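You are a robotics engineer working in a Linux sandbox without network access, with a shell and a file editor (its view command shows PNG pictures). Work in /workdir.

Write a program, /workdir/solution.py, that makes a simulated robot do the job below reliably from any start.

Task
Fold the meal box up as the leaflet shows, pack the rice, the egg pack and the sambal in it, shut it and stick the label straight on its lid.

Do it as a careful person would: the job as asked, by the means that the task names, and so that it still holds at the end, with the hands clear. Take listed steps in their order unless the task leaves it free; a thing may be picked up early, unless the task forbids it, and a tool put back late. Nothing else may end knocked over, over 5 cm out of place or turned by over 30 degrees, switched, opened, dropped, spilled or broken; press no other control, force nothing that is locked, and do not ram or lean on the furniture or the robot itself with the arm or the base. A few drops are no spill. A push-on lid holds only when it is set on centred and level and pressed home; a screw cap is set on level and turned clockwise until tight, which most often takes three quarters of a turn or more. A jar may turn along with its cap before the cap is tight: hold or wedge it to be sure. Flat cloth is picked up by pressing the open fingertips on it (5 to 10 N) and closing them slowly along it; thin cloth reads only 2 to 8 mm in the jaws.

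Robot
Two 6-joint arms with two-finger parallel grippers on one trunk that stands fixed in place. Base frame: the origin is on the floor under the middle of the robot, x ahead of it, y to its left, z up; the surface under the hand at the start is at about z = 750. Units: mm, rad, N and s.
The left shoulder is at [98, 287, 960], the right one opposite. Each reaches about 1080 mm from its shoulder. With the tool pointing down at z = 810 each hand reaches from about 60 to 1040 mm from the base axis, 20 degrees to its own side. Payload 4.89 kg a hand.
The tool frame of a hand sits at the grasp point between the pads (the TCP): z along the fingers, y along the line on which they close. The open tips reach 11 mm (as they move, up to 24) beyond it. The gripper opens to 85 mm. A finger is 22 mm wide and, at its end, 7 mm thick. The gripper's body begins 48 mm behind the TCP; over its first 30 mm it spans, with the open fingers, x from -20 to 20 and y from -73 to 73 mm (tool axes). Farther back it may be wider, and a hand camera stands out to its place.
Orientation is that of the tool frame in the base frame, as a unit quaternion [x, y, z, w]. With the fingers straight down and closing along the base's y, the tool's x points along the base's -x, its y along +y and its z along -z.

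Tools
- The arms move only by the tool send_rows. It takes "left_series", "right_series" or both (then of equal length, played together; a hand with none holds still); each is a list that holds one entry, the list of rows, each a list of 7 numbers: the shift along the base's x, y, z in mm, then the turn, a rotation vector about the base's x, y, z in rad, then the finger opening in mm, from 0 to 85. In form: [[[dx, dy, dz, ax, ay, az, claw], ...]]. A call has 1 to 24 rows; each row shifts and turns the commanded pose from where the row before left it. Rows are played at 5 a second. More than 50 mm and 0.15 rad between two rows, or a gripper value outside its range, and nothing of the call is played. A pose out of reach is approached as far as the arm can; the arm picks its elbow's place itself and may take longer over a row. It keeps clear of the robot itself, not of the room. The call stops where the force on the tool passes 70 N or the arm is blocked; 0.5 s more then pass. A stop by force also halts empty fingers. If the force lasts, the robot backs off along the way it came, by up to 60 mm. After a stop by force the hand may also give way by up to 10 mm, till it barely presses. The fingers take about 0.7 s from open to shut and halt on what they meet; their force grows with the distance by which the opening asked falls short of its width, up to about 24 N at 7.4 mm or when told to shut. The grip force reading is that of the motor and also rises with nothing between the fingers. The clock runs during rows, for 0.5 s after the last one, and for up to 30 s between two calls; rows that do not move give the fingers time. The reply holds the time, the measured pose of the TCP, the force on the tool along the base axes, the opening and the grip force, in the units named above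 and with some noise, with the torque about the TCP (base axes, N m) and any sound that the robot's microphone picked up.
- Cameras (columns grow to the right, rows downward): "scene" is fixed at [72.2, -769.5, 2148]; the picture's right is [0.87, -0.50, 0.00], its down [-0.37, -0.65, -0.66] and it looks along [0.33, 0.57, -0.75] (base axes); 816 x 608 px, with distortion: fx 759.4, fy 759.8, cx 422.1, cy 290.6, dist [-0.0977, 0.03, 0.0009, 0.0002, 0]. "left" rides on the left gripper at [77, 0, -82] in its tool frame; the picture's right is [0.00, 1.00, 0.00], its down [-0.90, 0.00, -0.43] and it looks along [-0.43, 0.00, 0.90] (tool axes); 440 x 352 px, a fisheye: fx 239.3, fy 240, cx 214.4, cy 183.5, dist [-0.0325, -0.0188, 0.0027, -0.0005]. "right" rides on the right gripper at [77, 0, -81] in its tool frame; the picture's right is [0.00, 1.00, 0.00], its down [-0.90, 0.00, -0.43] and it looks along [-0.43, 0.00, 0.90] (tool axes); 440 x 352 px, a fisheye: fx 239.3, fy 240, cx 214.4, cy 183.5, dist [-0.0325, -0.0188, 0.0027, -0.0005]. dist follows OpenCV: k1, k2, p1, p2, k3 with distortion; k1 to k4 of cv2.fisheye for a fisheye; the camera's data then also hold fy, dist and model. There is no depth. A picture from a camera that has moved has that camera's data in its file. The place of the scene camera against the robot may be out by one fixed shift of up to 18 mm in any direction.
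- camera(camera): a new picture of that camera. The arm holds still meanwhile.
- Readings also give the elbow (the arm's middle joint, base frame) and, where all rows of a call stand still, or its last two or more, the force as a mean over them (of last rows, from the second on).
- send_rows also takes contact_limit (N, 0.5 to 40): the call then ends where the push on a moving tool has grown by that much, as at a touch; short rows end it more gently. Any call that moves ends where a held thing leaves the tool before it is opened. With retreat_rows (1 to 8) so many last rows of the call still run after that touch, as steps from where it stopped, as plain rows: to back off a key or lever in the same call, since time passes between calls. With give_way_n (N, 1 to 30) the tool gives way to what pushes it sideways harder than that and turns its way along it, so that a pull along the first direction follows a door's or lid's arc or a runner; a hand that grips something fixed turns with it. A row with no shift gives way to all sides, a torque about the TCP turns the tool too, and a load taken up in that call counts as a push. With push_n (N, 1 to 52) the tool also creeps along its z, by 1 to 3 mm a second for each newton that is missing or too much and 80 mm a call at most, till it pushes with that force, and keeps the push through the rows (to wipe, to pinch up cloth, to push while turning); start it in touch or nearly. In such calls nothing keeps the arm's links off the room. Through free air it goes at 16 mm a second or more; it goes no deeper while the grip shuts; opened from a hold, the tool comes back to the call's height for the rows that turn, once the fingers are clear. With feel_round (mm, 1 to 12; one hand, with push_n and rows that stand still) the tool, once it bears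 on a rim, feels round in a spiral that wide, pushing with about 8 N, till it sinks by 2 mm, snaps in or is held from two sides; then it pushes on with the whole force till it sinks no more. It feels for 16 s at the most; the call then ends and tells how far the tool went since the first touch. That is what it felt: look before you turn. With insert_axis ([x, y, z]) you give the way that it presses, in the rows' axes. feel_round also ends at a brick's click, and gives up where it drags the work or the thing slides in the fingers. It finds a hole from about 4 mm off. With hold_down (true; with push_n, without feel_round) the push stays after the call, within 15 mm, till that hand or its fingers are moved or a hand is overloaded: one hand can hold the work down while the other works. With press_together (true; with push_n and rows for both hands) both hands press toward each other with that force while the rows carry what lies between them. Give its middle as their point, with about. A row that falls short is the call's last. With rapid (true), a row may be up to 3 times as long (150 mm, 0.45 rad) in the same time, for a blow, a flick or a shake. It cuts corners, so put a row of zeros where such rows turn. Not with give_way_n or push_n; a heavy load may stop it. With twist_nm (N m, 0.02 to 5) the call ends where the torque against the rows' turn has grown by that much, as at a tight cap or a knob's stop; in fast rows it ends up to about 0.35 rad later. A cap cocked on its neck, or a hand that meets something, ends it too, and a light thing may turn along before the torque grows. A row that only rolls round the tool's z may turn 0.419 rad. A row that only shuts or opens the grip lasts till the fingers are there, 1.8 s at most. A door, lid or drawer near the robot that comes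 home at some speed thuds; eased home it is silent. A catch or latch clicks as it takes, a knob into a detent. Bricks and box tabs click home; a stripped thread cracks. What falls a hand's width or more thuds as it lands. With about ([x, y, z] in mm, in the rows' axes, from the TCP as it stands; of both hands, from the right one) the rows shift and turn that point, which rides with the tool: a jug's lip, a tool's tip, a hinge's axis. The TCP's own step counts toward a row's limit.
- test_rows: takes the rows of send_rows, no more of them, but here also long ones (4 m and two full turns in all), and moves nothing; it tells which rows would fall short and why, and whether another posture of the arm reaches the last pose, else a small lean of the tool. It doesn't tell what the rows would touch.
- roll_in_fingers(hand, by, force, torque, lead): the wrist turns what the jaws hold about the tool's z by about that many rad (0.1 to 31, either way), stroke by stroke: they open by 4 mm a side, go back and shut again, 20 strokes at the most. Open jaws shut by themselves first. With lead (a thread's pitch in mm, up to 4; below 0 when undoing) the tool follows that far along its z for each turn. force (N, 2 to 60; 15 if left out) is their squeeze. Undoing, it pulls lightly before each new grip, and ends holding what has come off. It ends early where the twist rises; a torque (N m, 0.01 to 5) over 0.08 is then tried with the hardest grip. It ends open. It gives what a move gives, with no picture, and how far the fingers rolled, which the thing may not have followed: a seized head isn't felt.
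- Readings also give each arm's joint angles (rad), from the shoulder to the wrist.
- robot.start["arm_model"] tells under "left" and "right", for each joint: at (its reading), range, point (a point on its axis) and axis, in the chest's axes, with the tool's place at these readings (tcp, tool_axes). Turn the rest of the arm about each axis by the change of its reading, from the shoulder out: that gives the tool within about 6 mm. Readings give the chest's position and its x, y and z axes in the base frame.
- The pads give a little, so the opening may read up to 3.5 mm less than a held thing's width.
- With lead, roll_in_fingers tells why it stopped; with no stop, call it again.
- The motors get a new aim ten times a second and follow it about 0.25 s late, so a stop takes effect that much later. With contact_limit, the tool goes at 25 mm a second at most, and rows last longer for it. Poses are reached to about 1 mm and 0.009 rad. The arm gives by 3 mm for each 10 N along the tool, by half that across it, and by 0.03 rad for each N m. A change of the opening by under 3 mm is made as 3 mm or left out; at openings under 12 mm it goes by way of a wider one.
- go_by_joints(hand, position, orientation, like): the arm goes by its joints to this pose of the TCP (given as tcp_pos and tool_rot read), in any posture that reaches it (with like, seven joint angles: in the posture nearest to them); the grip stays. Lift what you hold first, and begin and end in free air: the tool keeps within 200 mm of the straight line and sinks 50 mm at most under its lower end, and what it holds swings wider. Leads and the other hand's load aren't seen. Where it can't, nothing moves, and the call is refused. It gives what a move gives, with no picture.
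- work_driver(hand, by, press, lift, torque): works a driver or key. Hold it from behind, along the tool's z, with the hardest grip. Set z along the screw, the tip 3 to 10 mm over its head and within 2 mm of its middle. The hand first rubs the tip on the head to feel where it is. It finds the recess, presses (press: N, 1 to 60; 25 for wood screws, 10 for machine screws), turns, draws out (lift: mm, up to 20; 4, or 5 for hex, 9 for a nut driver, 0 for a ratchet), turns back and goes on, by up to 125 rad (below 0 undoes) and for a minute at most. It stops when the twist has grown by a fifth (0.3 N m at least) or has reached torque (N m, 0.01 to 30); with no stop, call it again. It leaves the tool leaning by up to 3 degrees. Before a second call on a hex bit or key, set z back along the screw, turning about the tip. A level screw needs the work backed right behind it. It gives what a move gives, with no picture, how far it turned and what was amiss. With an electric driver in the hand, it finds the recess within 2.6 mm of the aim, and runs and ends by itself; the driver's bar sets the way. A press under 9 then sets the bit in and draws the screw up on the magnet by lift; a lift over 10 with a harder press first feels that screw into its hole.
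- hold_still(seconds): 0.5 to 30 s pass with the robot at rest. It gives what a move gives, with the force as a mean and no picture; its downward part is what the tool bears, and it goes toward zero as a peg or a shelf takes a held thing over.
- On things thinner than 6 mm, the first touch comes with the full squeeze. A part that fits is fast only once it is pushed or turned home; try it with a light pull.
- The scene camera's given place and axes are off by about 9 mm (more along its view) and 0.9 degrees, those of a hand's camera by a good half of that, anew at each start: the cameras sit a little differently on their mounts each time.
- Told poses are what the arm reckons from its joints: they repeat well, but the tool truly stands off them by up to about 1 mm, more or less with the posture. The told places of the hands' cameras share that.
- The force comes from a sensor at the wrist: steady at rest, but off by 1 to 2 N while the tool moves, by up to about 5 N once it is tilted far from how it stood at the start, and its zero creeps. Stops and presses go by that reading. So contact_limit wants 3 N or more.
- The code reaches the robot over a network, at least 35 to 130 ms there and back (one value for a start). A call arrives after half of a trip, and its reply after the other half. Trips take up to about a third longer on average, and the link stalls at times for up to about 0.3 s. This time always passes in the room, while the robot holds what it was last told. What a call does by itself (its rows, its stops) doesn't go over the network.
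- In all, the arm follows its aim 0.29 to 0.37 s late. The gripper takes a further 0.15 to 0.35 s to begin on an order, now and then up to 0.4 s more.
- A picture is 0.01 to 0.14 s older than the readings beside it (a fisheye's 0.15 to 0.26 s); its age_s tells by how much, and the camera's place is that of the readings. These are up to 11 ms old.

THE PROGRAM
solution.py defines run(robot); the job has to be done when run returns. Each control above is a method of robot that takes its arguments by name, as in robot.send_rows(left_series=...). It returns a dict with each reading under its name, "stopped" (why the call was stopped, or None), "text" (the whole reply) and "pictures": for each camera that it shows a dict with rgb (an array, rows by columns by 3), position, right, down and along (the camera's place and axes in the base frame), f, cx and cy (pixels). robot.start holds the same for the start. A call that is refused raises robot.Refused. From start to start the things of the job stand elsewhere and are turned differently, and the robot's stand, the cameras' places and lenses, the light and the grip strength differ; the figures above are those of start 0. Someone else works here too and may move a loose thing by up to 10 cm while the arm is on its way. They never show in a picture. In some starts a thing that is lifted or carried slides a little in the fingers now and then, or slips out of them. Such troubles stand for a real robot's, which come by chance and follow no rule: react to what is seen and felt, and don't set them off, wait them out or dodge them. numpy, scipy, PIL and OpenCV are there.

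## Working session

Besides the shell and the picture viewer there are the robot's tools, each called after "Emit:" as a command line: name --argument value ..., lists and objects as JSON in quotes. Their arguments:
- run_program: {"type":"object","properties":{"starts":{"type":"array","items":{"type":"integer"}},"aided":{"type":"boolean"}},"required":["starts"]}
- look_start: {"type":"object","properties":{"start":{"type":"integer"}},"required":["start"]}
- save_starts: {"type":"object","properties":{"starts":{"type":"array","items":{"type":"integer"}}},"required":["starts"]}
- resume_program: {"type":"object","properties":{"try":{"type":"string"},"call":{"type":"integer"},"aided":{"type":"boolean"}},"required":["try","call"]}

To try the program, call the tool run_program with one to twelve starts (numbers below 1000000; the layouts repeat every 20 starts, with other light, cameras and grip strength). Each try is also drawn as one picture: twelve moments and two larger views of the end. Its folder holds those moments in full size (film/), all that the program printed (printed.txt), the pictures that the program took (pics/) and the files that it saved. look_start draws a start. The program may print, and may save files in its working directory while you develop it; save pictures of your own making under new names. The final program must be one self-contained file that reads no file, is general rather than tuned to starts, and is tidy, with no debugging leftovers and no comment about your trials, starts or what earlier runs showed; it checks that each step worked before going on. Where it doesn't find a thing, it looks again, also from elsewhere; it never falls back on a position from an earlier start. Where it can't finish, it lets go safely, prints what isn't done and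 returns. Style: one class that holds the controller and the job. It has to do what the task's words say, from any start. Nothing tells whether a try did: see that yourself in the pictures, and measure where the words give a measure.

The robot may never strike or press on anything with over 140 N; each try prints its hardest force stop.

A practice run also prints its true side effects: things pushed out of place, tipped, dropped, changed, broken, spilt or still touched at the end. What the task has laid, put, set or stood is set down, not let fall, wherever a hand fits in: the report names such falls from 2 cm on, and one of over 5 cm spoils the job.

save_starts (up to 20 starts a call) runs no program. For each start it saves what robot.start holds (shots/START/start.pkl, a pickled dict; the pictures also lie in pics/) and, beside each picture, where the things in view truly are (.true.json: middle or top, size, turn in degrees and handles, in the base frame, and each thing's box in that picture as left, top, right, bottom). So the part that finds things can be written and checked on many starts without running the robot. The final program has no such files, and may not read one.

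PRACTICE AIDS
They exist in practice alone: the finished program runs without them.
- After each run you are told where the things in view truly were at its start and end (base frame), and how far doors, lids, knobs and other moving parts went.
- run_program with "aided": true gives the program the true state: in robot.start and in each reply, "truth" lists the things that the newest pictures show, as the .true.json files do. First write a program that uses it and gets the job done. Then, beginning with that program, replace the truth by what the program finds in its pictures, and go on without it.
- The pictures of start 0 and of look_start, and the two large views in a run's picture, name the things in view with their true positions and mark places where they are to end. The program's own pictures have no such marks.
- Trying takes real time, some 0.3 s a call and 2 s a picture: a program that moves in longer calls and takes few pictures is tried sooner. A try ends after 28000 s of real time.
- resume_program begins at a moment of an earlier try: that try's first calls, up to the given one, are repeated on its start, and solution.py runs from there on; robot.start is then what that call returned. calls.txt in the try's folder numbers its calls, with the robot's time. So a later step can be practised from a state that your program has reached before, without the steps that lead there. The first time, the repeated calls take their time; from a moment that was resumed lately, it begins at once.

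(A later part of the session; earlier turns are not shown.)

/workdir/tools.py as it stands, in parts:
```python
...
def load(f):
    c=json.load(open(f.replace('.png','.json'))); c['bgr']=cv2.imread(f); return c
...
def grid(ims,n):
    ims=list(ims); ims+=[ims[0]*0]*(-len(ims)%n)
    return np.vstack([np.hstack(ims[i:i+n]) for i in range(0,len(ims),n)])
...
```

```bash
cd /workdir; cat dev.py; cat model.py; cat tools.py; cat tp.py
```

```text
import numpy as np, time
from job import *
from lib import SH
np.set_printoptions(precision=1,suppress=True,linewidth=200)
import pickle
class Tape:
    """records calls; on a resume, serves the first n calls from an earlier try's tape"""
    def __init__(s,robot,tr=None,n=0):
        s.r=robot; s.Refused=robot.Refused; s.n=n; s._n=0
        s.tape=pickle.load(open(f'/workdir/runs/{tr}/tape.pkl','rb'))[:n+1] if tr else [('start',{},robot.start)]
        s.start=s.tape[0][2]
    @property
    def live(s): return s._n>=s.n
    def __getattr__(s,name):
        def call(**kw):
            s._n+=1
            if s._n<=s.n:
                nm,k,r=s.tape[s._n]
                if nm!=name: raise RuntimeError(f'tape mismatch at {s._n}: {nm} vs {name}')
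                return r
            r=getattr(s.r,name)(**kw); s.tape.append((name,kw,r)); return r
        return call
    def save(s): pickle.dump(s.tape,open('tape.pkl','wb'))
class Dev(Job):
    def __init__(s,robot):
        super().__init__(robot); s.t0=time.time(); s.truth={}; s.last={}; s.tag='start'; s.shots=[]; s.eat(s.state); s.known=dict(s.truth); s.true_box(); s.first_x=s.origin[0]; s.things()
    def log(s,t):
        with open('log.txt','a') as f: f.write(t+'\n')
    def eat(s,r):
        s.truth={t['name']:t for t in r.get('truth',[])}
    def true_box(s):
        b=s.truth.get('meal box')
        if not b: return None
        old=s.origin; s.origin=np.array([b['centre'][0],b['centre'][1],750.]); s.axes=rot('z',b['yaw']+90)
        return np.linalg.norm(s.origin-old)
    def look(s):
        shot=dict(tag=s.tag,n=s.robot._n,shape=dict(s.shape),origin=s.origin,axes=s.axes,state={k:v for k,v in s.state.items() if k not in('pictures','truth','arm_model')},pics={})
        T={}
        for c in ('left','right'):
            shot['pics'][c]=s.pic(c); T.update(s.truth)
        s.truth=T; shot['truth']=T; s.known.update(T); s.shots.append(shot)
    def locate(s):
        s.look()
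        if 'meal box' not in s.truth: T=s.truth; s.pic(); s.truth={**T,**s.truth}
        return s.true_box() or 0
    def things(s):
        T=s.truth; L=T['label']; s.feeder=(np.array(L['centre'])+rot('z',L['yaw'])@[0,25,0],L['yaw'],(60,71)); s.feeder_foot=(np.array(L['centre'])+rot('z',L['yaw'])@[0,41,0],L['yaw'],(60,55))
        s.board=(sum(np.array(T[k]['centre']) for k in('rice','egg pack','sambal'))/3,T['rice']['yaw'],(62,138))
    def find_food(s,n):
        t=s.known[n]; return np.array([*t['centre'][:2],t['foot_top_z'][0]]),t['yaw']
    def find_label(s):
        t=s.known['label']; return np.array(t['centre']),t['yaw']+90
    def pic(s,c='scene'):
        r=s.robot.camera(camera=c); s.eat(r); return r['pictures'][c]
    def send(s,rows,**o):
        st=super().send(rows,**o); s.eat(s.state)
        x=[l for l in s.state['text'].split('\n') if not l.startswith(('left','right','chest','clock','stopped: None','stops so')) and l.strip()]
        if x and getattr(s.robot,'live',1): s.log('     >> '+str(x))
        return st
    def wait(s,t): super().wait(t); s.eat(s.state)
    def note(s,tag):
        s.tag=tag; o=f'{tag} #{s.robot._n} t={s.state["clock"]}'
        for h in HAND:
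            cur=np.r_[s.tip(h),s.read(h,'force')]
            if np.abs(cur-s.last.get(h,cur+9)).max()<1.5: continue
            s.last[h]=cur; o+=f' |{HAND[h][0]} {s.tip(h)} F{s.axes.T@s.read(h,"force")} w{s.read(h,"gripper_width"):.0f}'
        now={SH[n]:t['now'] for n,t in s.truth.items() if n in SH}
        a=' '.join(f'{k}={v:.0f}' for k,v in now.items() if abs(v-s.last.get(k,0))>0.9)
        s.last.update({k:v for k,v in now.items() if abs(v-s.last.get(k,0))>0.9})
        b=s.truth.get('meal box')
        if b:
            d=s.axes.T@(np.array(b['centre'])-s.origin-[0,0,1]); y=b['yaw']+90-np.degrees(np.arctan2(s.axes[1,0],s.axes[0,0]))
            if np.abs(d).max()>1.1 or abs(y)>0.5 or b['tilt']: a+=f" box{d} yaw{y:.0f} tilt{b['tilt']}"
        for n in ('rice','egg pack','sambal','label'):
            t=s.truth.get(n)
            if t:
                cur=np.r_[t['centre'],t['yaw'],t['tilt']]
                if np.abs(cur-s.last.setdefault(n,cur)).max()>0.9: s.last[n]=cur; a+=f" {n[:4]}{s.axes.T@(np.array(t['centre'])-s.origin)} y{t['yaw']-np.degrees(np.arctan2(s.axes[1,0],s.axes[0,0])):.0f} t{t['tilt']}"
        import re
        if getattr(s.robot,'live',1): s.log(re.sub(r' +',' ',o+' | '+a).replace('[ ','['))

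def drive(robot,body,cls=None,tr=None,n=0):
    import traceback
    t=Tape(robot,tr,n); d=(cls or Dev)(t)
    try: body(d)
    except Exception: d.log(traceback.format_exc()); print('EXC at',d.tag,traceback.format_exc()[-200:])
    finally:
        t.save(); pickle.dump(d.shots,open('shots.pkl','wb')); print('last:',d.tag,'real',round(time.time()-d.t0))
"""Offline geometry: hand, box panels, arm kinematics."""
import numpy as np, cv2
from functools import lru_cache
from scipy.spatial.transform import Rotation as Rot
from lib import Rx,Ry,Rz,DOWN
def tipz(g):
    p0=np.radians(-6); return 24-57*(np.cos(p0)-np.cos(np.arcsin(g/114+np.sin(p0))))
def prism(yh,x0,x1):
    return [np.array([[x,y,24-h] for y,h in yh]) for x in (x0,x1)]
def bar(a,b,w):
    a=np.array(a,float);b=np.array(b,float);d=(b-a)/np.linalg.norm(b-a);n=np.array([-d[1],d[0]])*w/2
    return [a-n-d*w/3,a+n-d*w/3,b+n+d*w/3,b-n+d*w/3]
@lru_cache(None)
def hand(g):
    t=24-tipz(g); y=g/2; P={}
    k=np.array([np.interp(g,[0,30,85],[60,64,67]),np.interp(g,[0,30,85],[94,101,118])])
    for s,n in ((1,'+'),(-1,'-')):
        m=lambda L:[(s*a,b) for a,b in L]
        P['pad'+n]=prism(m([(y,t),(y+7,t),(y+7,t+40),(y,t+40)]),-11,11)
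        P['back'+n]=prism(m([(y+7,t+7),(y+13,t+7),(y+13,t+45),(y+7,t+45)]),-11,11)
        P['foll'+n]=prism(m([(y+5,t+42),(y+15,t+43),(y+30,t+48),(y+30,t+58),(y+5,t+54)]),-14,14)
        P['coup'+n]=prism(m(bar((y+25,t+53),k,12)),-14,14)
        P['link'+n]=prism(m(bar((y+8,t+50),(13,110),12)),-19.5,19.5)
        P['drv'+n]=prism(m(bar(k,(32,108),13)),-14,14)
    P['palm']=prism([(-28,78),(28,78),(44,105),(40,130),(-40,130),(-44,105)],-17,17)
    a=np.linspace(0,2*np.pi,12,endpoint=False)
    P['body']=[np.stack([40*np.cos(a),40*np.sin(a),0*a+24-h],1) for h in (115,215)]
    P['wrist']=[np.stack([45*np.cos(a),45*np.sin(a),0*a+24-h],1) for h in (215,325)]
    P['box']=prism([(-20,108),(20,108),(20,160),(-20,160)],-60,-36)
    q=np.array([(62,114),(86,102),(101,140),(78,150)])
    P['cam']=[np.array([[x,yy,24-h] for x,h in q]) for yy in (-20,20)]
    q=np.array([(36,142),(72,126),(78,138),(40,156)])
    P['brk']=[np.array([[x,yy,24-h] for x,h in q]) for yy in (-10,10)]
    return P
@lru_cache(None)
def cloud(g,d=4.0):
    out={}
    for n,(A,B) in hand(g).items():
        pts=[]; dd=d*(2 if n in('body','wrist') else 1)
        ring=lambda Q:np.vstack([np.linspace(Q[i],Q[(i+1)%len(Q)],int(np.linalg.norm(A[i]-A[(i+1)%len(Q)])/dd)+2) for i in range(len(Q))])
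        a,b=ring(A),ring(B)
        for f in np.linspace(0,1,int(np.linalg.norm(A[0]-B[0])/dd)+2): pts.append(a+(b-a)*f)
        for r in (a,b):
            for f in (0.33,0.66): pts.append(r.mean(0)+(r-r.mean(0))*f)
        out[n]=np.vstack(pts)
    return out
def rectp(u0,u1,v0,v1): return [(u0,v0),(u1,v0),(u1,v1),(u0,v1)]
def panels(**a):
    """name -> (R,t,outline in flat coordinates); angles in degrees"""
    out={}; I=(np.eye(3),np.array([0,0,1.3]))
    def fold(par,R,piv):
        piv=np.array(piv,float); return par[0]@R, par[0]@(piv-R@piv)+par[1]
    g=lambda k:a.get(k,0)
    F=fold(I,Ry(g('F')),(-60.4,0,0)); B=fold(I,Ry(-g('B')),(60.4,0,0)); L=fold(B,Ry(-g('lid')),(133.5,0,0)); T=fold(L,Ry(-g('tuck')),(251,0,0))
    out['base']=I+(rectp(-60.4,60.4,-98.4,98.4),); out['F']=F+(rectp(-133.5,-60.4,-95,95),); out['B']=B+(rectp(60.4,133.5,-95,95),)
    out['lid']=L+(rectp(133.5,251,-87,87),); out['tuck']=T+([(251,-82),(297,-82),(311,-76),(317,-62),(317,62),(311,76),(297,82),(251,82)],)
    for s,n in ((1,'L'),(-1,'R')):
        m=lambda P,k=1:[(k*u,s*v) for u,v in P]
        ear=[(63,95),(130,95),(130,127),(116,150),(63,150)]
        out[n+'fe']=fold(F,Rx(s*g(n+'fe')),(0,s*95,0))+(m(ear,-1),)
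        out[n+'be']=fold(B,Rx(s*g(n+'be')),(0,s*95,0))+(m(ear),)
        out[n+'wing']=fold(L,Rx(s*g(n+'wing')),(0,s*86.9,0))+(m([(135,87),(142,110),(157,130),(185,147),(205,152.5),(220,153),(243,87)]),)
        O=fold(I,Rx(s*g(n+'out')),(0,s*98.4,0)); W=fold(O,Rx(s*g(n+'top')),(0,s*171.3,0)); N=fold(W,Rx(s*g(n+'in')),(0,s*178.2,0))
        out[n+'out']=O+(m(rectp(-62,62,98.4,171.3)),); out[n+'top']=W+(m(rectp(-60,60,171.3,178.2)),); out[n+'in']=N+(m([(-57.5,178.2),(57.5,178.2),(54.5,249),(-54.5,249)]),)
    return out
def pdist(P,R,t,poly):
    q=(P-t)@R; poly=np.array(poly,float); a=poly; b=np.roll(poly,-1,0); e=b-a
    w=q[:,None,:2]-a[None]; f=np.clip((w*e).sum(-1)/(e*e).sum(-1),0,1); d=np.linalg.norm(w-f[...,None]*e,axis=-1).min(1)
    c=e[None,:,0]*w[...,1]-e[None,:,1]*w[...,0]; ins=(c>=0).all(1)|(c<=0).all(1)
    z=np.abs(q[:,2])
    return np.where(ins,z-1.3,np.hypot(d,np.maximum(z-1.3,0)))
def clear(p,R,g,pan,lim=12,skip=()):
    """list of (distance, part, panel) under lim; p = TCP in the box frame"""
    out=[]
    for n,c in cloud(round(g)).items():
        P=c@R.T+p
        if P[:,2].min()<lim: out.append((round(P[:,2].min(),1),n,'table'))
        for k,(Rk,t,poly) in pan.items():
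            if k in skip: continue
            if np.abs((P-t)@Rk[:,2]).min()>lim+2: continue
            d=pdist(P,Rk,t,poly).min()
            if d<lim: out.append((round(d,1),n,k))
    return sorted(out)
def render(pan,hands,az=-30,el=30,s=1.1,size=(440,400),c=(20,0,90)):
    from scipy.spatial import ConvexHull
    V=(Rz(az)@Ry(el)); f,r,u=V[:,0],-V[:,1],V[:,2]
    polys=[]
    for k,(R,t,poly) in pan.items(): polys.append((np.array([R@[a,b,0]+t for a,b in poly]),(140,190,220)))
    for p,R,g in hands:
        for n,(A,B) in hand(round(g)).items():
            A=A@R.T+p;B=B@R.T+p; col=(90,90,200) if n=='cam' else (130,130,130)
            polys+=[(A,col),(B,col)]+[(np.array([A[i],A[(i+1)%len(A)],B[(i+1)%len(A)],B[i]]),col) for i in range(len(A))]
    W,H=size; im=np.full((H,W,3),255,np.uint8); zb=np.full((H,W),1e9); yy,xx=np.mgrid[:H,:W]
    for Q,col in polys:
        Q=Q-np.array(c); x=W/2+s*Q@r; y=H/2-s*Q@u; z=Q@f
        n=np.cross(Q[1]-Q[0],Q[2]-Q[1]); n/=np.linalg.norm(n)+1e-9
        if abs(n@f)<0.02: continue
        co=np.linalg.lstsq(np.stack([x,y,0*x+1],1),z,rcond=None)[0]
        m=np.zeros((H,W),np.uint8); pts=np.round(np.stack([x,y],1)).astype(np.int32); cv2.fillPoly(m,[pts],1); cv2.polylines(m,[pts],True,2)
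        zz=co[0]*xx+co[1]*yy+co[2]; k=(m>0)&(zz<zb); zb[k]=zz[k]
        im[k]=np.array(col)*(0.6+0.4*abs(n@f)); im[k&(m==2)]=40
    return im
class Arm:
    J=[0,1,3,4,5,6]
    def __init__(s,m,chest=(0,0,960)):
        s.at=np.array(m['at'])[s.J]; s.ax=np.array(m['axis'])[s.J]; s.ax/=np.linalg.norm(s.ax,axis=1)[:,None]; s.pt=np.array(m['point'])[s.J]+chest
        s.rng=np.array(m['range'])[s.J]; s.tcp=np.array(m['tcp'])+chest; s.R=Rot.from_matrix(np.array(m['tool_axes']).T).as_matrix(); s.q=s.at.copy()
    def fk(s,q):
        R=np.eye(3); t=np.zeros(3); A=[];P=[]
        Rs=Rot.from_rotvec(s.ax*(q-s.at)[:,None]).as_matrix()
        for Rj,a,p in zip(Rs,s.ax,s.pt):
            A.append(R@a); P.append(R@p+t); t=R@(p-Rj@p)+t; R=R@Rj
        return R@s.tcp+t,R@s.R,np.array(A),np.array(P)
    def ik(s,p,R,q=None,n=30):
        q=(s.q if q is None else q).copy()
        for _ in range(n):
            pp,RR,A,P=s.fk(q); e=np.r_[(p-pp)/200,Rot.from_matrix(R@RR.T).as_rotvec()]
            J=np.vstack([np.cross(A,pp-P).T/200,A.T])
            if np.abs(e).max()<5e-4: break
            d=J.T@np.linalg.solve(J@J.T+1e-3*np.eye(6),e); d*=min(1,0.3/np.abs(d).max()); q=np.clip(q+d,s.rng[:,0],s.rng[:,1])
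        return q,np.linalg.norm(e[:3])*200,np.degrees(np.linalg.norm(e[3:])),np.linalg.svd(J)[1][-1]
import json,pickle,numpy as np,cv2
def truth(n):
    d={}
    for c in ('scene','left','right'):
        for t in json.load(open(f'shots/{n}/pics/000_{c}.true.json'))['things']:
            d.setdefault(t['name'],t)
    return d
def start(n): return pickle.load(open(f'shots/{n}/start.pkl','rb'))
def project(cam,P):
    P=np.asarray(P,float); d=P-np.array(cam['position'])
    x=d@np.array(cam['right']); y=d@np.array(cam['down']); z=d@np.array(cam['along'])
    k=cam['dist']
    if cam['model']=='fisheye':
        r=np.hypot(x,y)+1e-9; t=np.arctan2(r,z)
        td=t*(1+k[0]*t**2+k[1]*t**4+k[2]*t**6+k[3]*t**8)
        u=td*x/r; v=td*y/r
    else:
        a=x/z;b=y/z;r2=a*a+b*b
        g=1+k[0]*r2+k[1]*r2**2+k[4]*r2**3
        u=a*g+2*k[2]*a*b+k[3]*(r2+2*a*a); v=b*g+k[2]*(r2+2*b*b)+2*k[3]*a*b
    return np.stack([cam['f']*u+cam['cx'],cam['fy']*v+cam['cy']],-1)
def load(f):
    c=json.load(open(f.replace('.png','.json'))); c['bgr']=cv2.imread(f); return c
def rect(cam,o,ex,ey,w,h,s=1.0,img=None):
    u,v=np.meshgrid(np.arange(int(w*s))/s,np.arange(int(h*s))/s)
    P=np.array(o,float)+u[...,None]*np.array(ex)+v[...,None]*np.array(ey)
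    m=project(cam,P).astype(np.float32)
    return cv2.remap(cam['bgr'] if img is None else img,m[...,0],m[...,1],cv2.INTER_CUBIC)
def grid(ims,n):
    ims=list(ims); ims+=[ims[0]*0]*(-len(ims)%n)
    return np.vstack([np.hstack(ims[i:i+n]) for i in range(0,len(ims),n)])
def sheet(run,cams=('left','right'),n=3,k=1.0,sel=None,flip=True,out='v/a.png'):
    import glob,os
    fs=[f for f in sorted(glob.glob(f'runs/{run}*/pics/*.png')) if f[:-4].split('_')[-1] in cams]
    if sel is not None: fs=fs[sel] if isinstance(sel,slice) else [fs[i] for i in sel]
    ims=[]
    for f in fs:
        a=cv2.resize(cv2.imread(f),None,fx=k,fy=k,interpolation=cv2.INTER_CUBIC)
        if flip and 'scene' not in f: a=np.ascontiguousarray(a[::-1,::-1])
        cv2.putText(a,os.path.basename(f)[:-4],(4,16),0,0.5,(0,255,255),1); ims.append(a)
    cv2.imwrite(out,grid(ims,n))
def crops(run,cam,box,k=3,n=4,sel=None,out='v/a.png'):
    import glob,os
    fs=[f for f in sorted(glob.glob(f'runs/{run}*/pics/*_{cam}.png'))]
    if sel is not None: fs=fs[sel]
    ims=[]
    for f in fs:
        a=cv2.imread(f)
        if cam!='scene': a=a[::-1,::-1]
        a=a[box[1]:box[3],box[0]:box[2]]
        a=(255*(a/255.)**0.6).astype(np.uint8)
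        a=cv2.resize(np.ascontiguousarray(a),None,fx=k,fy=k,interpolation=cv2.INTER_CUBIC); cv2.putText(a,os.path.basename(f)[:-4],(4,16),0,0.5,(0,255,255),1); ims.append(a)
    cv2.imwrite(out,grid(ims,n))
import pickle,sys,numpy as np
np.set_printoptions(precision=2,suppress=True,linewidth=200)
def tape(r): return pickle.load(open(f'/workdir/runs/{r}/tape.pkl','rb'))
if __name__=='__main__':
    T=tape(sys.argv[1])
    for i in map(int,sys.argv[2:]):
        n,k,r=T[i]; print('#',i,n,{a:(np.round(np.sum(b[0],0)[:6],2).tolist(),len(b[0])) if 'series' in a else b for a,b in k.items()})
        if n!='camera': print('   ',' | '.join(l for l in r['text'].split('\n') if any(w in l for w in ('tcp_pos','joint','stop','short','reach','heard'))))
```

```bash
cd /workdir; sed -n 272,430p job.py; cat t2.py; cat fake.py
```

```text
        back = partial(self.behind_lid, side)
        self.let_go(-side)
        self.hold_flat_side(-side, [back(22, 176, 114, -6)])
        path = [(a, 176, 114, 3) for a in (28, 36, 45, 55, 65, 75, 85, 95, 105, 115)]
        path += [(122, 160, 80), (128, 125, 30), (134, 103, -15), (143, 103, -15), (151, 103, -15), (157, 103, -15)]
        self.move({side: [back(*p) for p in path]}, step=25)
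        self.wait(4)
        self.note('back held')
        self.move({side: [back(*p) for p in path[::-1][3:11]]}, step=35)
        self.withdraw(side, [15, 70 * side, 0])
        self.let_go(-side)
        self.move({s: [self.by(s, [0, 0, 110]), self.overlook(s)] for s in HAND})
        self.shape['back'] = 86
        self.note('back done')
        self.locate()

    def best_place(self, stage):
        """The way to a place for the box where the given stage, and if possible the later ones, can be done."""
        here = self.place()
        grid = np.stack(np.meshgrid(self.first_x + np.arange(-25, 146, 10), np.arange(-160, 221, 10), np.arange(-30, 31, 5)), -1)
        poses = np.vstack([here, grid.reshape(-1, 3)])
        x, y, turn = poses.T
        cost = (np.maximum(520 - x, 0) / 15) ** 2 + (np.maximum(x - 620, 0) / 30) ** 2 + (np.maximum(abs(y) - 50, 0) / 40) ** 2 + (turn / 7) ** 2
        cost += np.abs(poses - here) @ [0.005, 0.005, 0.02] + 7 * (np.arange(len(poses)) > 0)
        blocks = {LEFT: self.board, RIGHT: self.feeder}

        def crowding(points, block):
            return (np.maximum(24 - gap(points, poses, block), 0) / 3) ** 2

        for name in list(STAGES)[list(STAGES).index(stage):]:
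            side, hand, holder, tight = STAGES[name]
            cramp = (np.maximum(195 - np.min([arm_span(side, *pose, poses) for pose in tight], 0), 0) / 5) ** 2
            cost += (1 if name == stage else 0.03) * (cramp + crowding(mirrored(hand, side), blocks[side]) + crowding(mirrored(holder, -side), blocks[-side]))
        flat = {'right side': (RIGHT,), 'packing': ()}.get(stage, (LEFT, RIGHT))
        lying = np.vstack([outline(BODY)] + [mirrored(FLAT_SIDE, s) for s in flat])
        cost += crowding(lying, self.board) + crowding(lying, self.feeder_foot)
        for i in np.argsort(cost):
            if i == 0:
                return []
            for detour in (0, 30, 60, 90):
                half = (here + poses[i]) / 2
                half[0] = max(half[0] - detour, self.first_x - 25)
                way = np.vstack([np.linspace(here, half, 7), np.linspace(half, poses[i], 7)])
                gaps = [gap(lying, way, block) for block in (self.board, self.feeder_foot)]
                if all(g.min() >= min(g[0], 15) - 2 for g in gaps):
                    return [half, poses[i]]

    def slide_box(self, places):
        """Slides the box over the table by its upright tuck flap."""
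        if not places:
            return
        side = RIGHT
        r = tool(-90 * side, near=-4)
        self.move({side: [self.at([70, 190 * side, 290], r, 85)], -side: [self.overlook(-side)]})
        self.approach(lambda: {side: [self.at([84, 0, 290], r, 85)]})
        self.move({side: [self.at([79, 0, 228], r, 85)]})
        self.move({side: [self.by(side, [0, 0, 0], 0)]}, rest=1)
        self.note('tuck held')
        way = []
        for x, y, turn in places:
            self.origin, self.axes = np.array([x, y, self.origin[2]]), rot('z', turn)
            way.append(self.at([79, 0, 228], r, 85)[:2] + (0,))
        self.move({side: way, -side: [self.overlook(-side)]}, step=15, turn=0.06, rest=1)
        self.move({side: [self.by(side, [0, 0, 0], 60)]}, rest=1)
        self.move({side: [self.by(side, [4, 0, 65]), self.by(side, [-10, 190 * side, 65]), self.overlook(side)]})
        self.note('slid')
        self.locate()

    def make_room(self, stage):
        self.slide_box(self.best_place(stage))

    def fold_front(self, side):
        r = tool(-90 * side)
        self.hold_base(-side, np.array([-147, 120 * side, 0]), r)
        self.move({side: [self.at([-147, 22 * side, 40], r), self.at([-147, 22 * side, 3], r)]}, rest=1)
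        self.catch_edge(side, [1, 0, 0], 12)
        way = [self.by(side, [75 * (1 - cos(a)), 0, WALL * sin(a)]) for a in range(3, 49, 3)]
        self.move({side: way})
        self.note('front lift')
        self.withdraw(side, [-34, 0, -12])
        self.shape['front'] = 19
        self.note('front lifted')

        front = partial(self.before_front, side)
        self.let_go(-side)
        self.hold_flat_side(-side, [front(19, -10)])
        angles = [(19, 3), (26, 3), (33, 3), (41, 2), (50, 1), (60,), (70,), (80,), (90,), (100,), (110,), (120,), (131,), (141,), (150,), (158,)]
        self.move({side: [front(*a) for a in angles]}, step=15)
        self.wait(4)
        self.note('front held')
        self.move({side: [front(a) for a in (130, 115, 100, 85, 72)]}, step=20)
        self.move({side: [self.at([-120, 0, 110], r)]})
        self.shape['front'] = 86
        self.let_go(-side)
        self.move({side: [self.at([-100, 200 * side, 130], r), self.overlook(side)], -side: [self.by(-side, [0, 0, 110]), self.overlook(-side)]})
        self.note('front done')
        self.locate()

    def fold_ears(self, side):
        def ear(end, angle, gap=0.0):
            if end > 0:
                r = rot('z', 4 * side) @ tool(0, left=side * np.interp(angle, [0, 110], [47, 55]))
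            else:
                r = tool(0, left=side * np.interp(angle, [0, 70], [28, 34]), near=np.interp(angle, [0, 90, 150], [19, 8, -6]))
            along = np.array([-end * sin(angle), side * cos(angle), 0])
            out = np.array([end * cos(angle), side * sin(angle), 0])
            finger = max(-out @ r @ [x, y, -4] + 4 * np.hypot(*(out @ r)[::2]) for x in (-7, 7) for y in (-7, 7))
            finger = max(finger, *(-out @ r @ [x, y, -7] for x in (-11, 11) for y in (-13, 13)))
            radius, height = np.interp(angle, [0, 90], [44, 37]), np.interp(angle, [60, 130], [14, 19])
            on_wall = np.array([0, side * 95, height]) + radius * along + (CARD / 2 + finger + gap) * out
            return self.at([end * HALF_U, 0, 0] + rot('y', 4 * end) @ on_wall, r)

        def clear(point, left, near=0.0):
            return self.at(np.multiply(point, [1, side, 1]), tool(0, left=left * side, near=near))

        self.hold_flat_side(-side, [self.overlook(side)])
        for end, hover, low in ((1, ([108, 185, 110], 25), ([106, 172, 32], 36)), (-1, ([-112, 142, 90], 26, 16), ([-106, 140, 45], 28, 19))):
            self.move({side: [clear(*hover)]})
            self.locate()
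            self.move({side: [clear(*low), ear(end, 0, 27 + 5 * end)]})
            self.note('at ear')
            self.move({side: [ear(end, a) for a in (0, 15, 30, 45, 60, 75, 90, 105, 120, 134, 146, 154)]}, step=14)
            self.wait(3)
            self.note('ear held')
            last = ear(end, 70)
            self.move({side: [ear(end, a) for a in (130, 110, 90)] + [last, self.shifted(last, [-5 * end, 18 * side, 25]), clear([-25, 150, 100], 26, 5)]}, step=30)
            self.shape[HAND[side] + (' back ear' if end > 0 else ' front ear')] = 86
            self.note('ear done')
        self.clear_off(-side)

    def clear_off(self, holder):
        self.let_go(holder)
        self.move({s: [self.by(s, [0, 20 * s, 80]), self.overlook(s)] for s in HAND})
        self.locate()

    def stand_walls(self, side):
        """Pushes the front and back walls upright, so that the ears lie low enough for a side wall to roll over them."""
        self.hold_flat_side(-side, [self.overlook(side)])
        first = self.before_front(side, 70, -8)
        self.move({side: [self.shifted(first, [-15, 170 * side, 70]), self.shifted(first, [-5, 0, 50]), first]})
        self.move({side: [self.before_front(side, a) for a in (78, 85, 91)]}, rest=4)
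        self.note('front stood')
        last, first = self.before_front(side, 72), self.behind_lid(side, 70, lead=-10)
        self.move({side: [self.before_front(side, 82), last, self.shifted(last, [0, 0, 50]), self.shifted(last, [0, 250 * side, 90]),
                          self.shifted(first, [0, 90 * side, 10]), first]})
        self.move({side: [self.behind_lid(side, a) for a in (76, 82, 87, 92)]}, rest=4)
        self.note('back stood')
        last = self.behind_lid(side, 74)
        self.move({side: [self.behind_lid(side, a) for a in (87, 81)] + [last, self.shifted(last, [0, 90 * side, 0])]})
        self.note('stood')
        self.clear_off(-side)

    def roll_side(self, side):
        start = np.array([0, side * (247.5 + 14), 0])
        r = tool(45 * side, left=-8 * side, near=5)
        self.approach(lambda: {-side: [self.at([-25, -150 * side, 150], r), self.at([-15, -40 * side, 120], r)], side: [self.at(start + [0, 0, 130], tool())]})
        self.move({-side: [self.at([-3, -28 * side, 6], r)]})
        self.hold(-side, 28)
from fake import *
from dev import *
import sys,os
from scipy.spatial import cKDTree
from multiprocessing import Pool
NM={'back':'B','front':'F','lid':'lid','tuck':'tuck'}
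for s_,k in(('left','L'),('right','R')):
    for a,b in(('front ear','fe'),('back ear','be'),('outer','out'),('top','top'),('inner','in'),('wing','wing')): NM[f'{s_} {a}']=k+b
class D(Dev):
    def note(s,t): s.tag=t
    def look(s): pass
    def locate(s):
        if not s.origin[0]: s.true_box()
        return 0
    def slide_box(s,p):
        if p: s.slides=getattr(s,'slides',[])+[p[1].astype(int).tolist()]
        super().slide_box(p)
    def fold_back(s,side): s.bh=(side,[round(s.wing_trouble(x)) for x in (1,-1)],getattr(s,'turns',0)); super().fold_back(side)
    def turn_blank(s):
        super().turn_blank(); s.turns=getattr(s,'turns',0)+1
        c=s.origin+s.axes@[70,0,0]; c=c+s.axes@[-19,0,0]; s.axes=s.axes@rot('z',11); s.origin=c-s.axes@[70,0,0]
def boxd(P,c,yaw,half):
    q=np.abs((P-c)@rot('z',yaw))-half
    return (np.linalg.norm(np.maximum(q,0),axis=1)+np.minimum(q.max(1),0)).min()
def links(a,q):
    p,R,A,P=a.fk(q); W=p-242*R[:,2]; E2=P[2]+A[2]*((P[1]-P[2])@A[2])
    segs=[('fore',P[2],P[3],48),('w1',P[3],P[4],44),('w2',P[4]+(P[4]-W)*0.0,W,44),('elb',P[2],E2,62),('upper',P[1],E2,58)]
    return [(n,np.linspace(x,y,int(np.linalg.norm(y-x)/20)+2),r) for n,x,y,r in segs]
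def one(n):
    f=Fake(n); d=D(f); f.job=d; d.work(); T=f.T; seen={}
    L=T['label']; fe=(np.array(L['centre'])+rot('z',L['yaw'])@[0,41,-38],L['yaw'],np.array([60,55,37]))
    bo=(np.array([*d.board[0][:2],765]),d.board[1],np.array([60,138,15]))
    cur={}; prev=None
    for i,L in enumerate(f.log):
        h=L['h']; a=f.arm[h]; m=np.minimum(L['q']-a.rng[:,0],a.rng[:,1]-L['q']); out=[]
        if L['e']>1.5 or L['er']>1: out.append(('reach',-round(L['e'])))
        if m.min()<0.15: out.append((f'limit{m.argmin()}',round(m.min(),2)))
        if L['q'][2]>2.67: out.append(('elbow',-round(L['q'][2],2)))
        if L['sv']<0.1: out.append(('sing',round(L['sv'],2)))
        C=np.vstack([c[::3] for k,c in model.cloud(round(L['g']),6.0).items()])@L['R'].T+L['p']; K=links(a,L['q'])
        if L['tag'] not in('at rice','at egg pack','at sambal','gripped','placed','packed','rolled'):
            v=boxd(C,*bo)
            if v<8: out.append(('board',round(v)))
        v=boxd(C,*fe)
        if v<8 and L['tag'] not in('scooped','pinched','turned','peel','lid shut'): out.append(('feeder',round(v)))
        for nm,Q,r in K:
            z=Q[:,2].min()-750
            if z<95: out.append((nm+'_z',round(z)))
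            v=boxd(Q,*fe)-r
            if v<15: out.append((nm+'_feeder',round(v)))
        cur[h]=(C,K)
        if len(cur)==2 and (i+1==len(f.log) or f.log[i+1]['h']==h or h=='right'):
            A=[np.vstack([cur[x][0][::2]]+[k[1] for k in cur[x][1]]) for x in cur]; Rr=[np.concatenate([0*cur[x][0][::2,0]]+[0*k[1][:,0]+k[2] for k in cur[x][1]]) for x in cur]
            from scipy.spatial.distance import cdist
            v=(cdist(A[0],A[1])-Rr[0][:,None]-Rr[1][None]).min()
            if v<4: out.append(('arms',round(v)))
        if os.environ.get('GEO'):
            p=L['B'].T@(L['p']-L['o']); R=L['B'].T@L['R']; pan=model.panels(**{NM[k]:v for k,v in L['shape'].items()})
            for dd,part,pn in model.clear(p,R,L['g'],pan,3):
                if part[:3] not in('pad','bac'): out.append((part+'/'+pn,dd))
            for nm,Q,r in K:
                for pn,(Rk,t,poly) in pan.items():
                    v=model.pdist((Q-L['o'])@L['B'],Rk,t,poly).min()-r
                    if v<10: out.append((nm+'/'+pn,round(v)))
        for k,v in out:
            key=f"{L['tag']}>{h[0]}:{k}"; seen[key]=min(float(v),seen.get(key,1e9))
    return f"{n} t={round(f.clock)} calls={f._n} back={d.bh} {getattr(d,'slides',None)}\n    "+'; '.join(f'{k} {v:g}' for k,v in seen.items())
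if __name__=='__main__':
    with Pool(2) as p:
        for r in p.imap(one,[int(a) for a in sys.argv[1:]] or range(20)): print(r,flush=True)
"""Kinematic stand-in for the robot: checks reach, joint limits and clearances offline."""
import numpy as np
from scipy.spatial.transform import Rotation as Rot
import tools, model
class Fake:
    class Refused(Exception): pass
    def __init__(s,n,check=True):
        s.start=tools.start(n); s.T=tools.truth(n); s.start['truth']=list(s.T.values()); s._n=0; s.clock=0; s.job=None; s.log=[]; s.check=check
        s.arm={h:model.Arm(s.start['arm_model'][h]) for h in('left','right')}
        s.cmd={h:[np.array(s.start[h+'_tcp_pos'],float),Rot.from_quat(s.start[h+'_tool_rot']).as_matrix(),85] for h in s.arm}
    def reply(s):
        r=dict(s.start); s._n+=1; r['clock']=round(s.clock,1); r['text']=''; r['stopped']=None
        for h,(p,R,g) in s.cmd.items():
            r[h+'_tcp_pos']=p.copy(); r[h+'_tool_rot']=Rot.from_matrix(R).as_quat(); r[h+'_gripper_width']=g
        return r
    def send_rows(s,left_series=None,right_series=None,push_n=None,insert_axis=None,**o):
        S={h:x[0] for h,x in(('left',left_series),('right',right_series)) if x}
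        N=len(list(S.values())[0]); assert N<=24
        for i in range(N):
            for h,rows in S.items():
                r=np.array(rows[i]); c=s.cmd[h]; k=3 if o.get('rapid') else 1
                assert np.linalg.norm(r[:3])<=50*k and np.linalg.norm(r[3:6])<=0.15*k,r
                c[0]=c[0]+r[:3]; c[1]=Rot.from_rotvec(r[3:6]).as_matrix()@c[1]; c[2]=r[6]
                if push_n and insert_axis and i==0: c[0]=c[0]+np.array(insert_axis)*(3.2 if insert_axis[2] else 6.8)
                a=s.arm[h]; q,e,er,sv=a.ik(c[0],c[1]); dq=np.abs(q-a.q).max(); a.q=q
                s.log.append(dict(n=s._n+1,h=h,p=c[0],R=c[1],g=c[2],q=q,e=e,er=er,sv=sv,dq=dq,shape=dict(s.job.shape),o=s.job.origin,B=s.job.axes,tag=getattr(s.job,'tag','')))
        s.clock+=0.2*N+0.65
        return s.reply()
    def hold_still(s,seconds): s.clock+=seconds+0.15; return s.reply()
    def camera(s,camera): s._n+=1; return dict(pictures={camera:None},truth=s.start['truth'])
def report(f,geo=True,lim=6):
    seen={}
    for L in f.log:
        a=f.arm[L['h']]; m=np.minimum(L['q']-a.rng[:,0],a.rng[:,1]-L['q']); out=[]
        if L['e']>1.5 or L['er']>1: out.append(('reach',-round(L['e'])))
        if m.min()<0.1: out.append((f'limit{m.argmin()}',round(m.min(),2)))
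        if L['sv']<0.12: out.append(('sing',round(L['sv'],2)))
        if geo:
            p=L['B'].T@(L['p']-L['o']); R=L['B'].T@L['R']
            for d,part,pan in model.clear(p,R,L['g'],model.panels(**L['shape']),lim):
                if part[:3] not in('pad','bac'): out.append((part+'/'+pan,d))
        for k,v in out:
            key=(L['n'],L['tag'],L['h'][0],k); seen[key]=min(v,seen.get(key,1e9))
    return seen
```

View /workdir/start0/pics/000_scene.png

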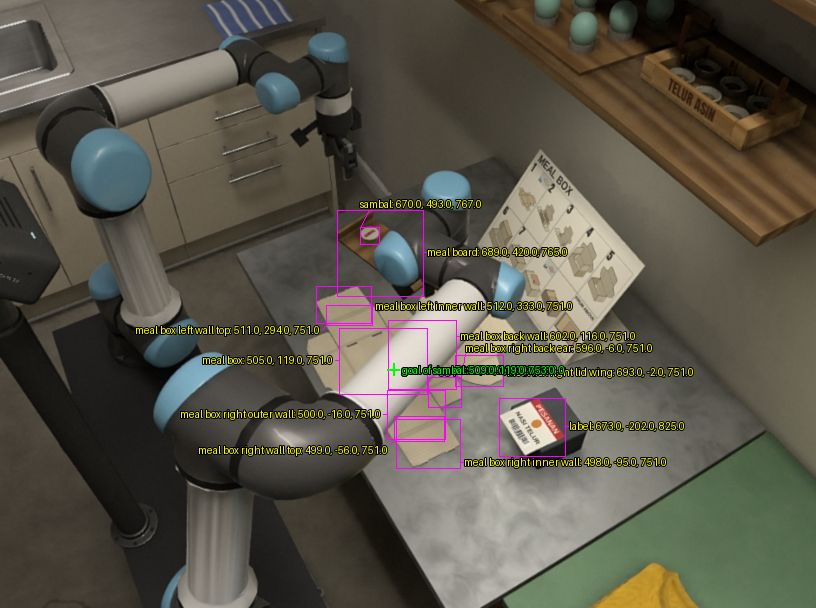

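```bash
cd /workdir; cat > ds.py <<'EOF'
import pickle,numpy as np,cv2,glob
from tools import grid
np.set_printoptions(precision=1,suppress=True,linewidth=200)
def shots(r): return pickle.load(open(f'/workdir/runs/{r}/shots.pkl','rb'))
def show(ims,n=4,k=1.0,out='v/a.png'):
    o=[]
    for t,a in ims:
        a=cv2.resize(np.ascontiguousarray(a[::-1,::-1,::-1]),None,fx=k,fy=k,interpolation=cv2.INTER_AREA if k<1 else cv2.INTER_CUBIC)
        cv2.putText(a,t,(4,14),0,0.45,(0,255,255),1); o.append(a)
    cv2.imwrite(out,grid(o,n))
EOF
python - <<'EOF'
from ds import *
S=shots('054_start1')
print(len(S)); print([(i,s['tag']) for i,s in enumerate(S)])
show([(f"{i} {c} {S[i]['tag']}",S[i]['pics'][c]['rgb']) for i in range(8) for c in (['left'] if i<4 else ['right'])]+[(f"{i} {c} {S[i]['tag']}",S[i]['pics'][c]['rgb']) for i in (8,9) for c in ('left','right')])
print({k:v for k,v in S[0]['pics']['left'].items() if k!='rgb'})
print(S[0]['truth'].keys()); print(S[0]['truth']['meal box'])
EOF
```

```text
65
[(0, 'start'), (1, 'start'), (2, 'start'), (3, 'start'), (4, 'start'), (5, 'start'), (6, 'start'), (7, 'start'), (8, 'start'), (9, 'base held'), (10, 'side held'), (11, 'back done'), (12, 'back done'), (13, 'slid'), (14, 'slid'), (15, 'base held'), (16, 'side held'), (17, 'front done'), (18, 'side held'), (19, 'side held'), (20, 'ear done'), (21, 'ear done'), (22, 'ear done'), (23, 'slid'), (24, 'side held'), (25, 'side held'), (26, 'ear done'), (27, 'ear done'), (28, 'side held'), (29, 'stood'), (30, 'stood'), (31, 'held'), (32, 'side lifted'), (33, 'rolled'), (34, 'rolled'), (35, 'held'), (36, 'side lifted'), (37, 'rolled'), (38, 'rolled'), (39, 'rolled'), (40, 'gripped'), (41, 'packed'), (42, 'packed'), (43, 'packed'), (44, 'gripped'), (45, 'packed'), (46, 'packed'), (47, 'packed'),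 (48, 'gripped'), (49, 'packed'), (50, 'packed'), (51, 'tuck held'), (52, 'wing done'), (53, 'wing done'), (54, 'tuck held'), (55, 'wing done'), (56, 'tuck done'), (57, 'wall held'), (58, 'lid shut'), (59, 'lid shut'), (60, 'lid shut'), (61, 'lid shut'), (62, 'over lid'), (63, 'laid'), (64, 'labelled')]
{'position': array([ 446.3,    9.3, 1171.8]), 'right': array([0.4, 0.9, 0. ]), 'down': array([ 0.8, -0.4,  0.4]), 'along': array([ 0.4, -0.2, -0.9]), 'f': 239.3, 'cx': 214.4, 'cy': 183.5, 'fy': 240.0, 'dist': array([-0., -0.,  0., -0.]), 'model': 'fisheye', 'age_s': 0.219}
dict_keys(['meal box', 'rice', 'meal box inside', 'egg pack', 'sambal', 'label', 'meal box right inner wall', 'meal box right wall top', 'meal box back wall', 'meal box right outer wall', 'meal box left back ear', 'meal box lid', 'meal box left lid wing', 'meal box right back ear', 'meal box right front ear', 'meal box left outer wall'])
{'name': 'meal box', 'centre': [425.0, -20.0, 751.0], 'size': [196.0, 121.0, 3.0], 'yaw': -104.0, 'tilt': 0, 'foot_top_z': [750.0, 753.0]}
```

View /workdir/v/a.png

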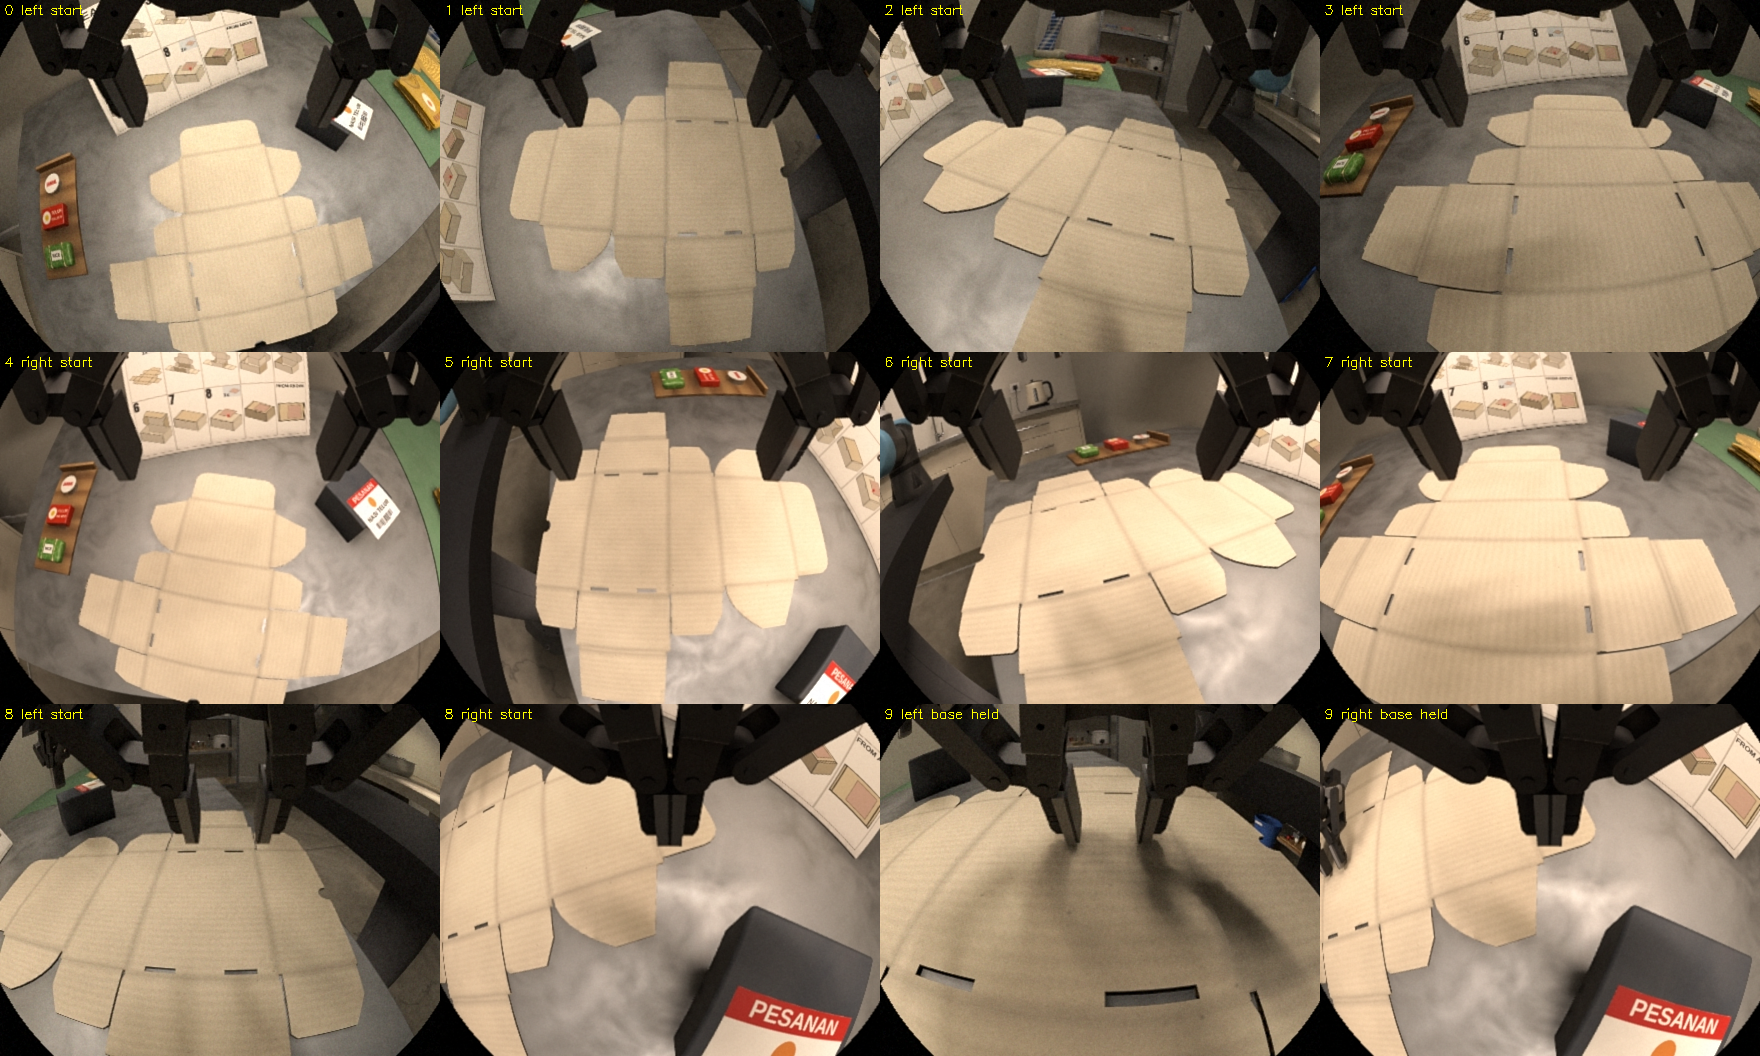

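```bash
cd /workdir; python - <<'EOF'
from ds import *
S=shots('054_start1')
show([(f"{i} {c} {S[i]['tag']}",S[i]['pics'][c]['rgb']) for i in (10,11,12,14,15,16,17,18,19,20,21,24,27,28,30,31,32,33,35,37) for c in ('left','right')],n=8,k=0.55)
show([(f"{i} {c} {S[i]['tag']}",S[i]['pics'][c]['rgb']) for i in (38,39,40,41,43,44,47,49,50,51,52,54,55,56,57,58,59,60,61,62,63,64) for c in ('left','right')],n=8,k=0.55,out='v/b.png')
EOF
```

```text
(no output)
```

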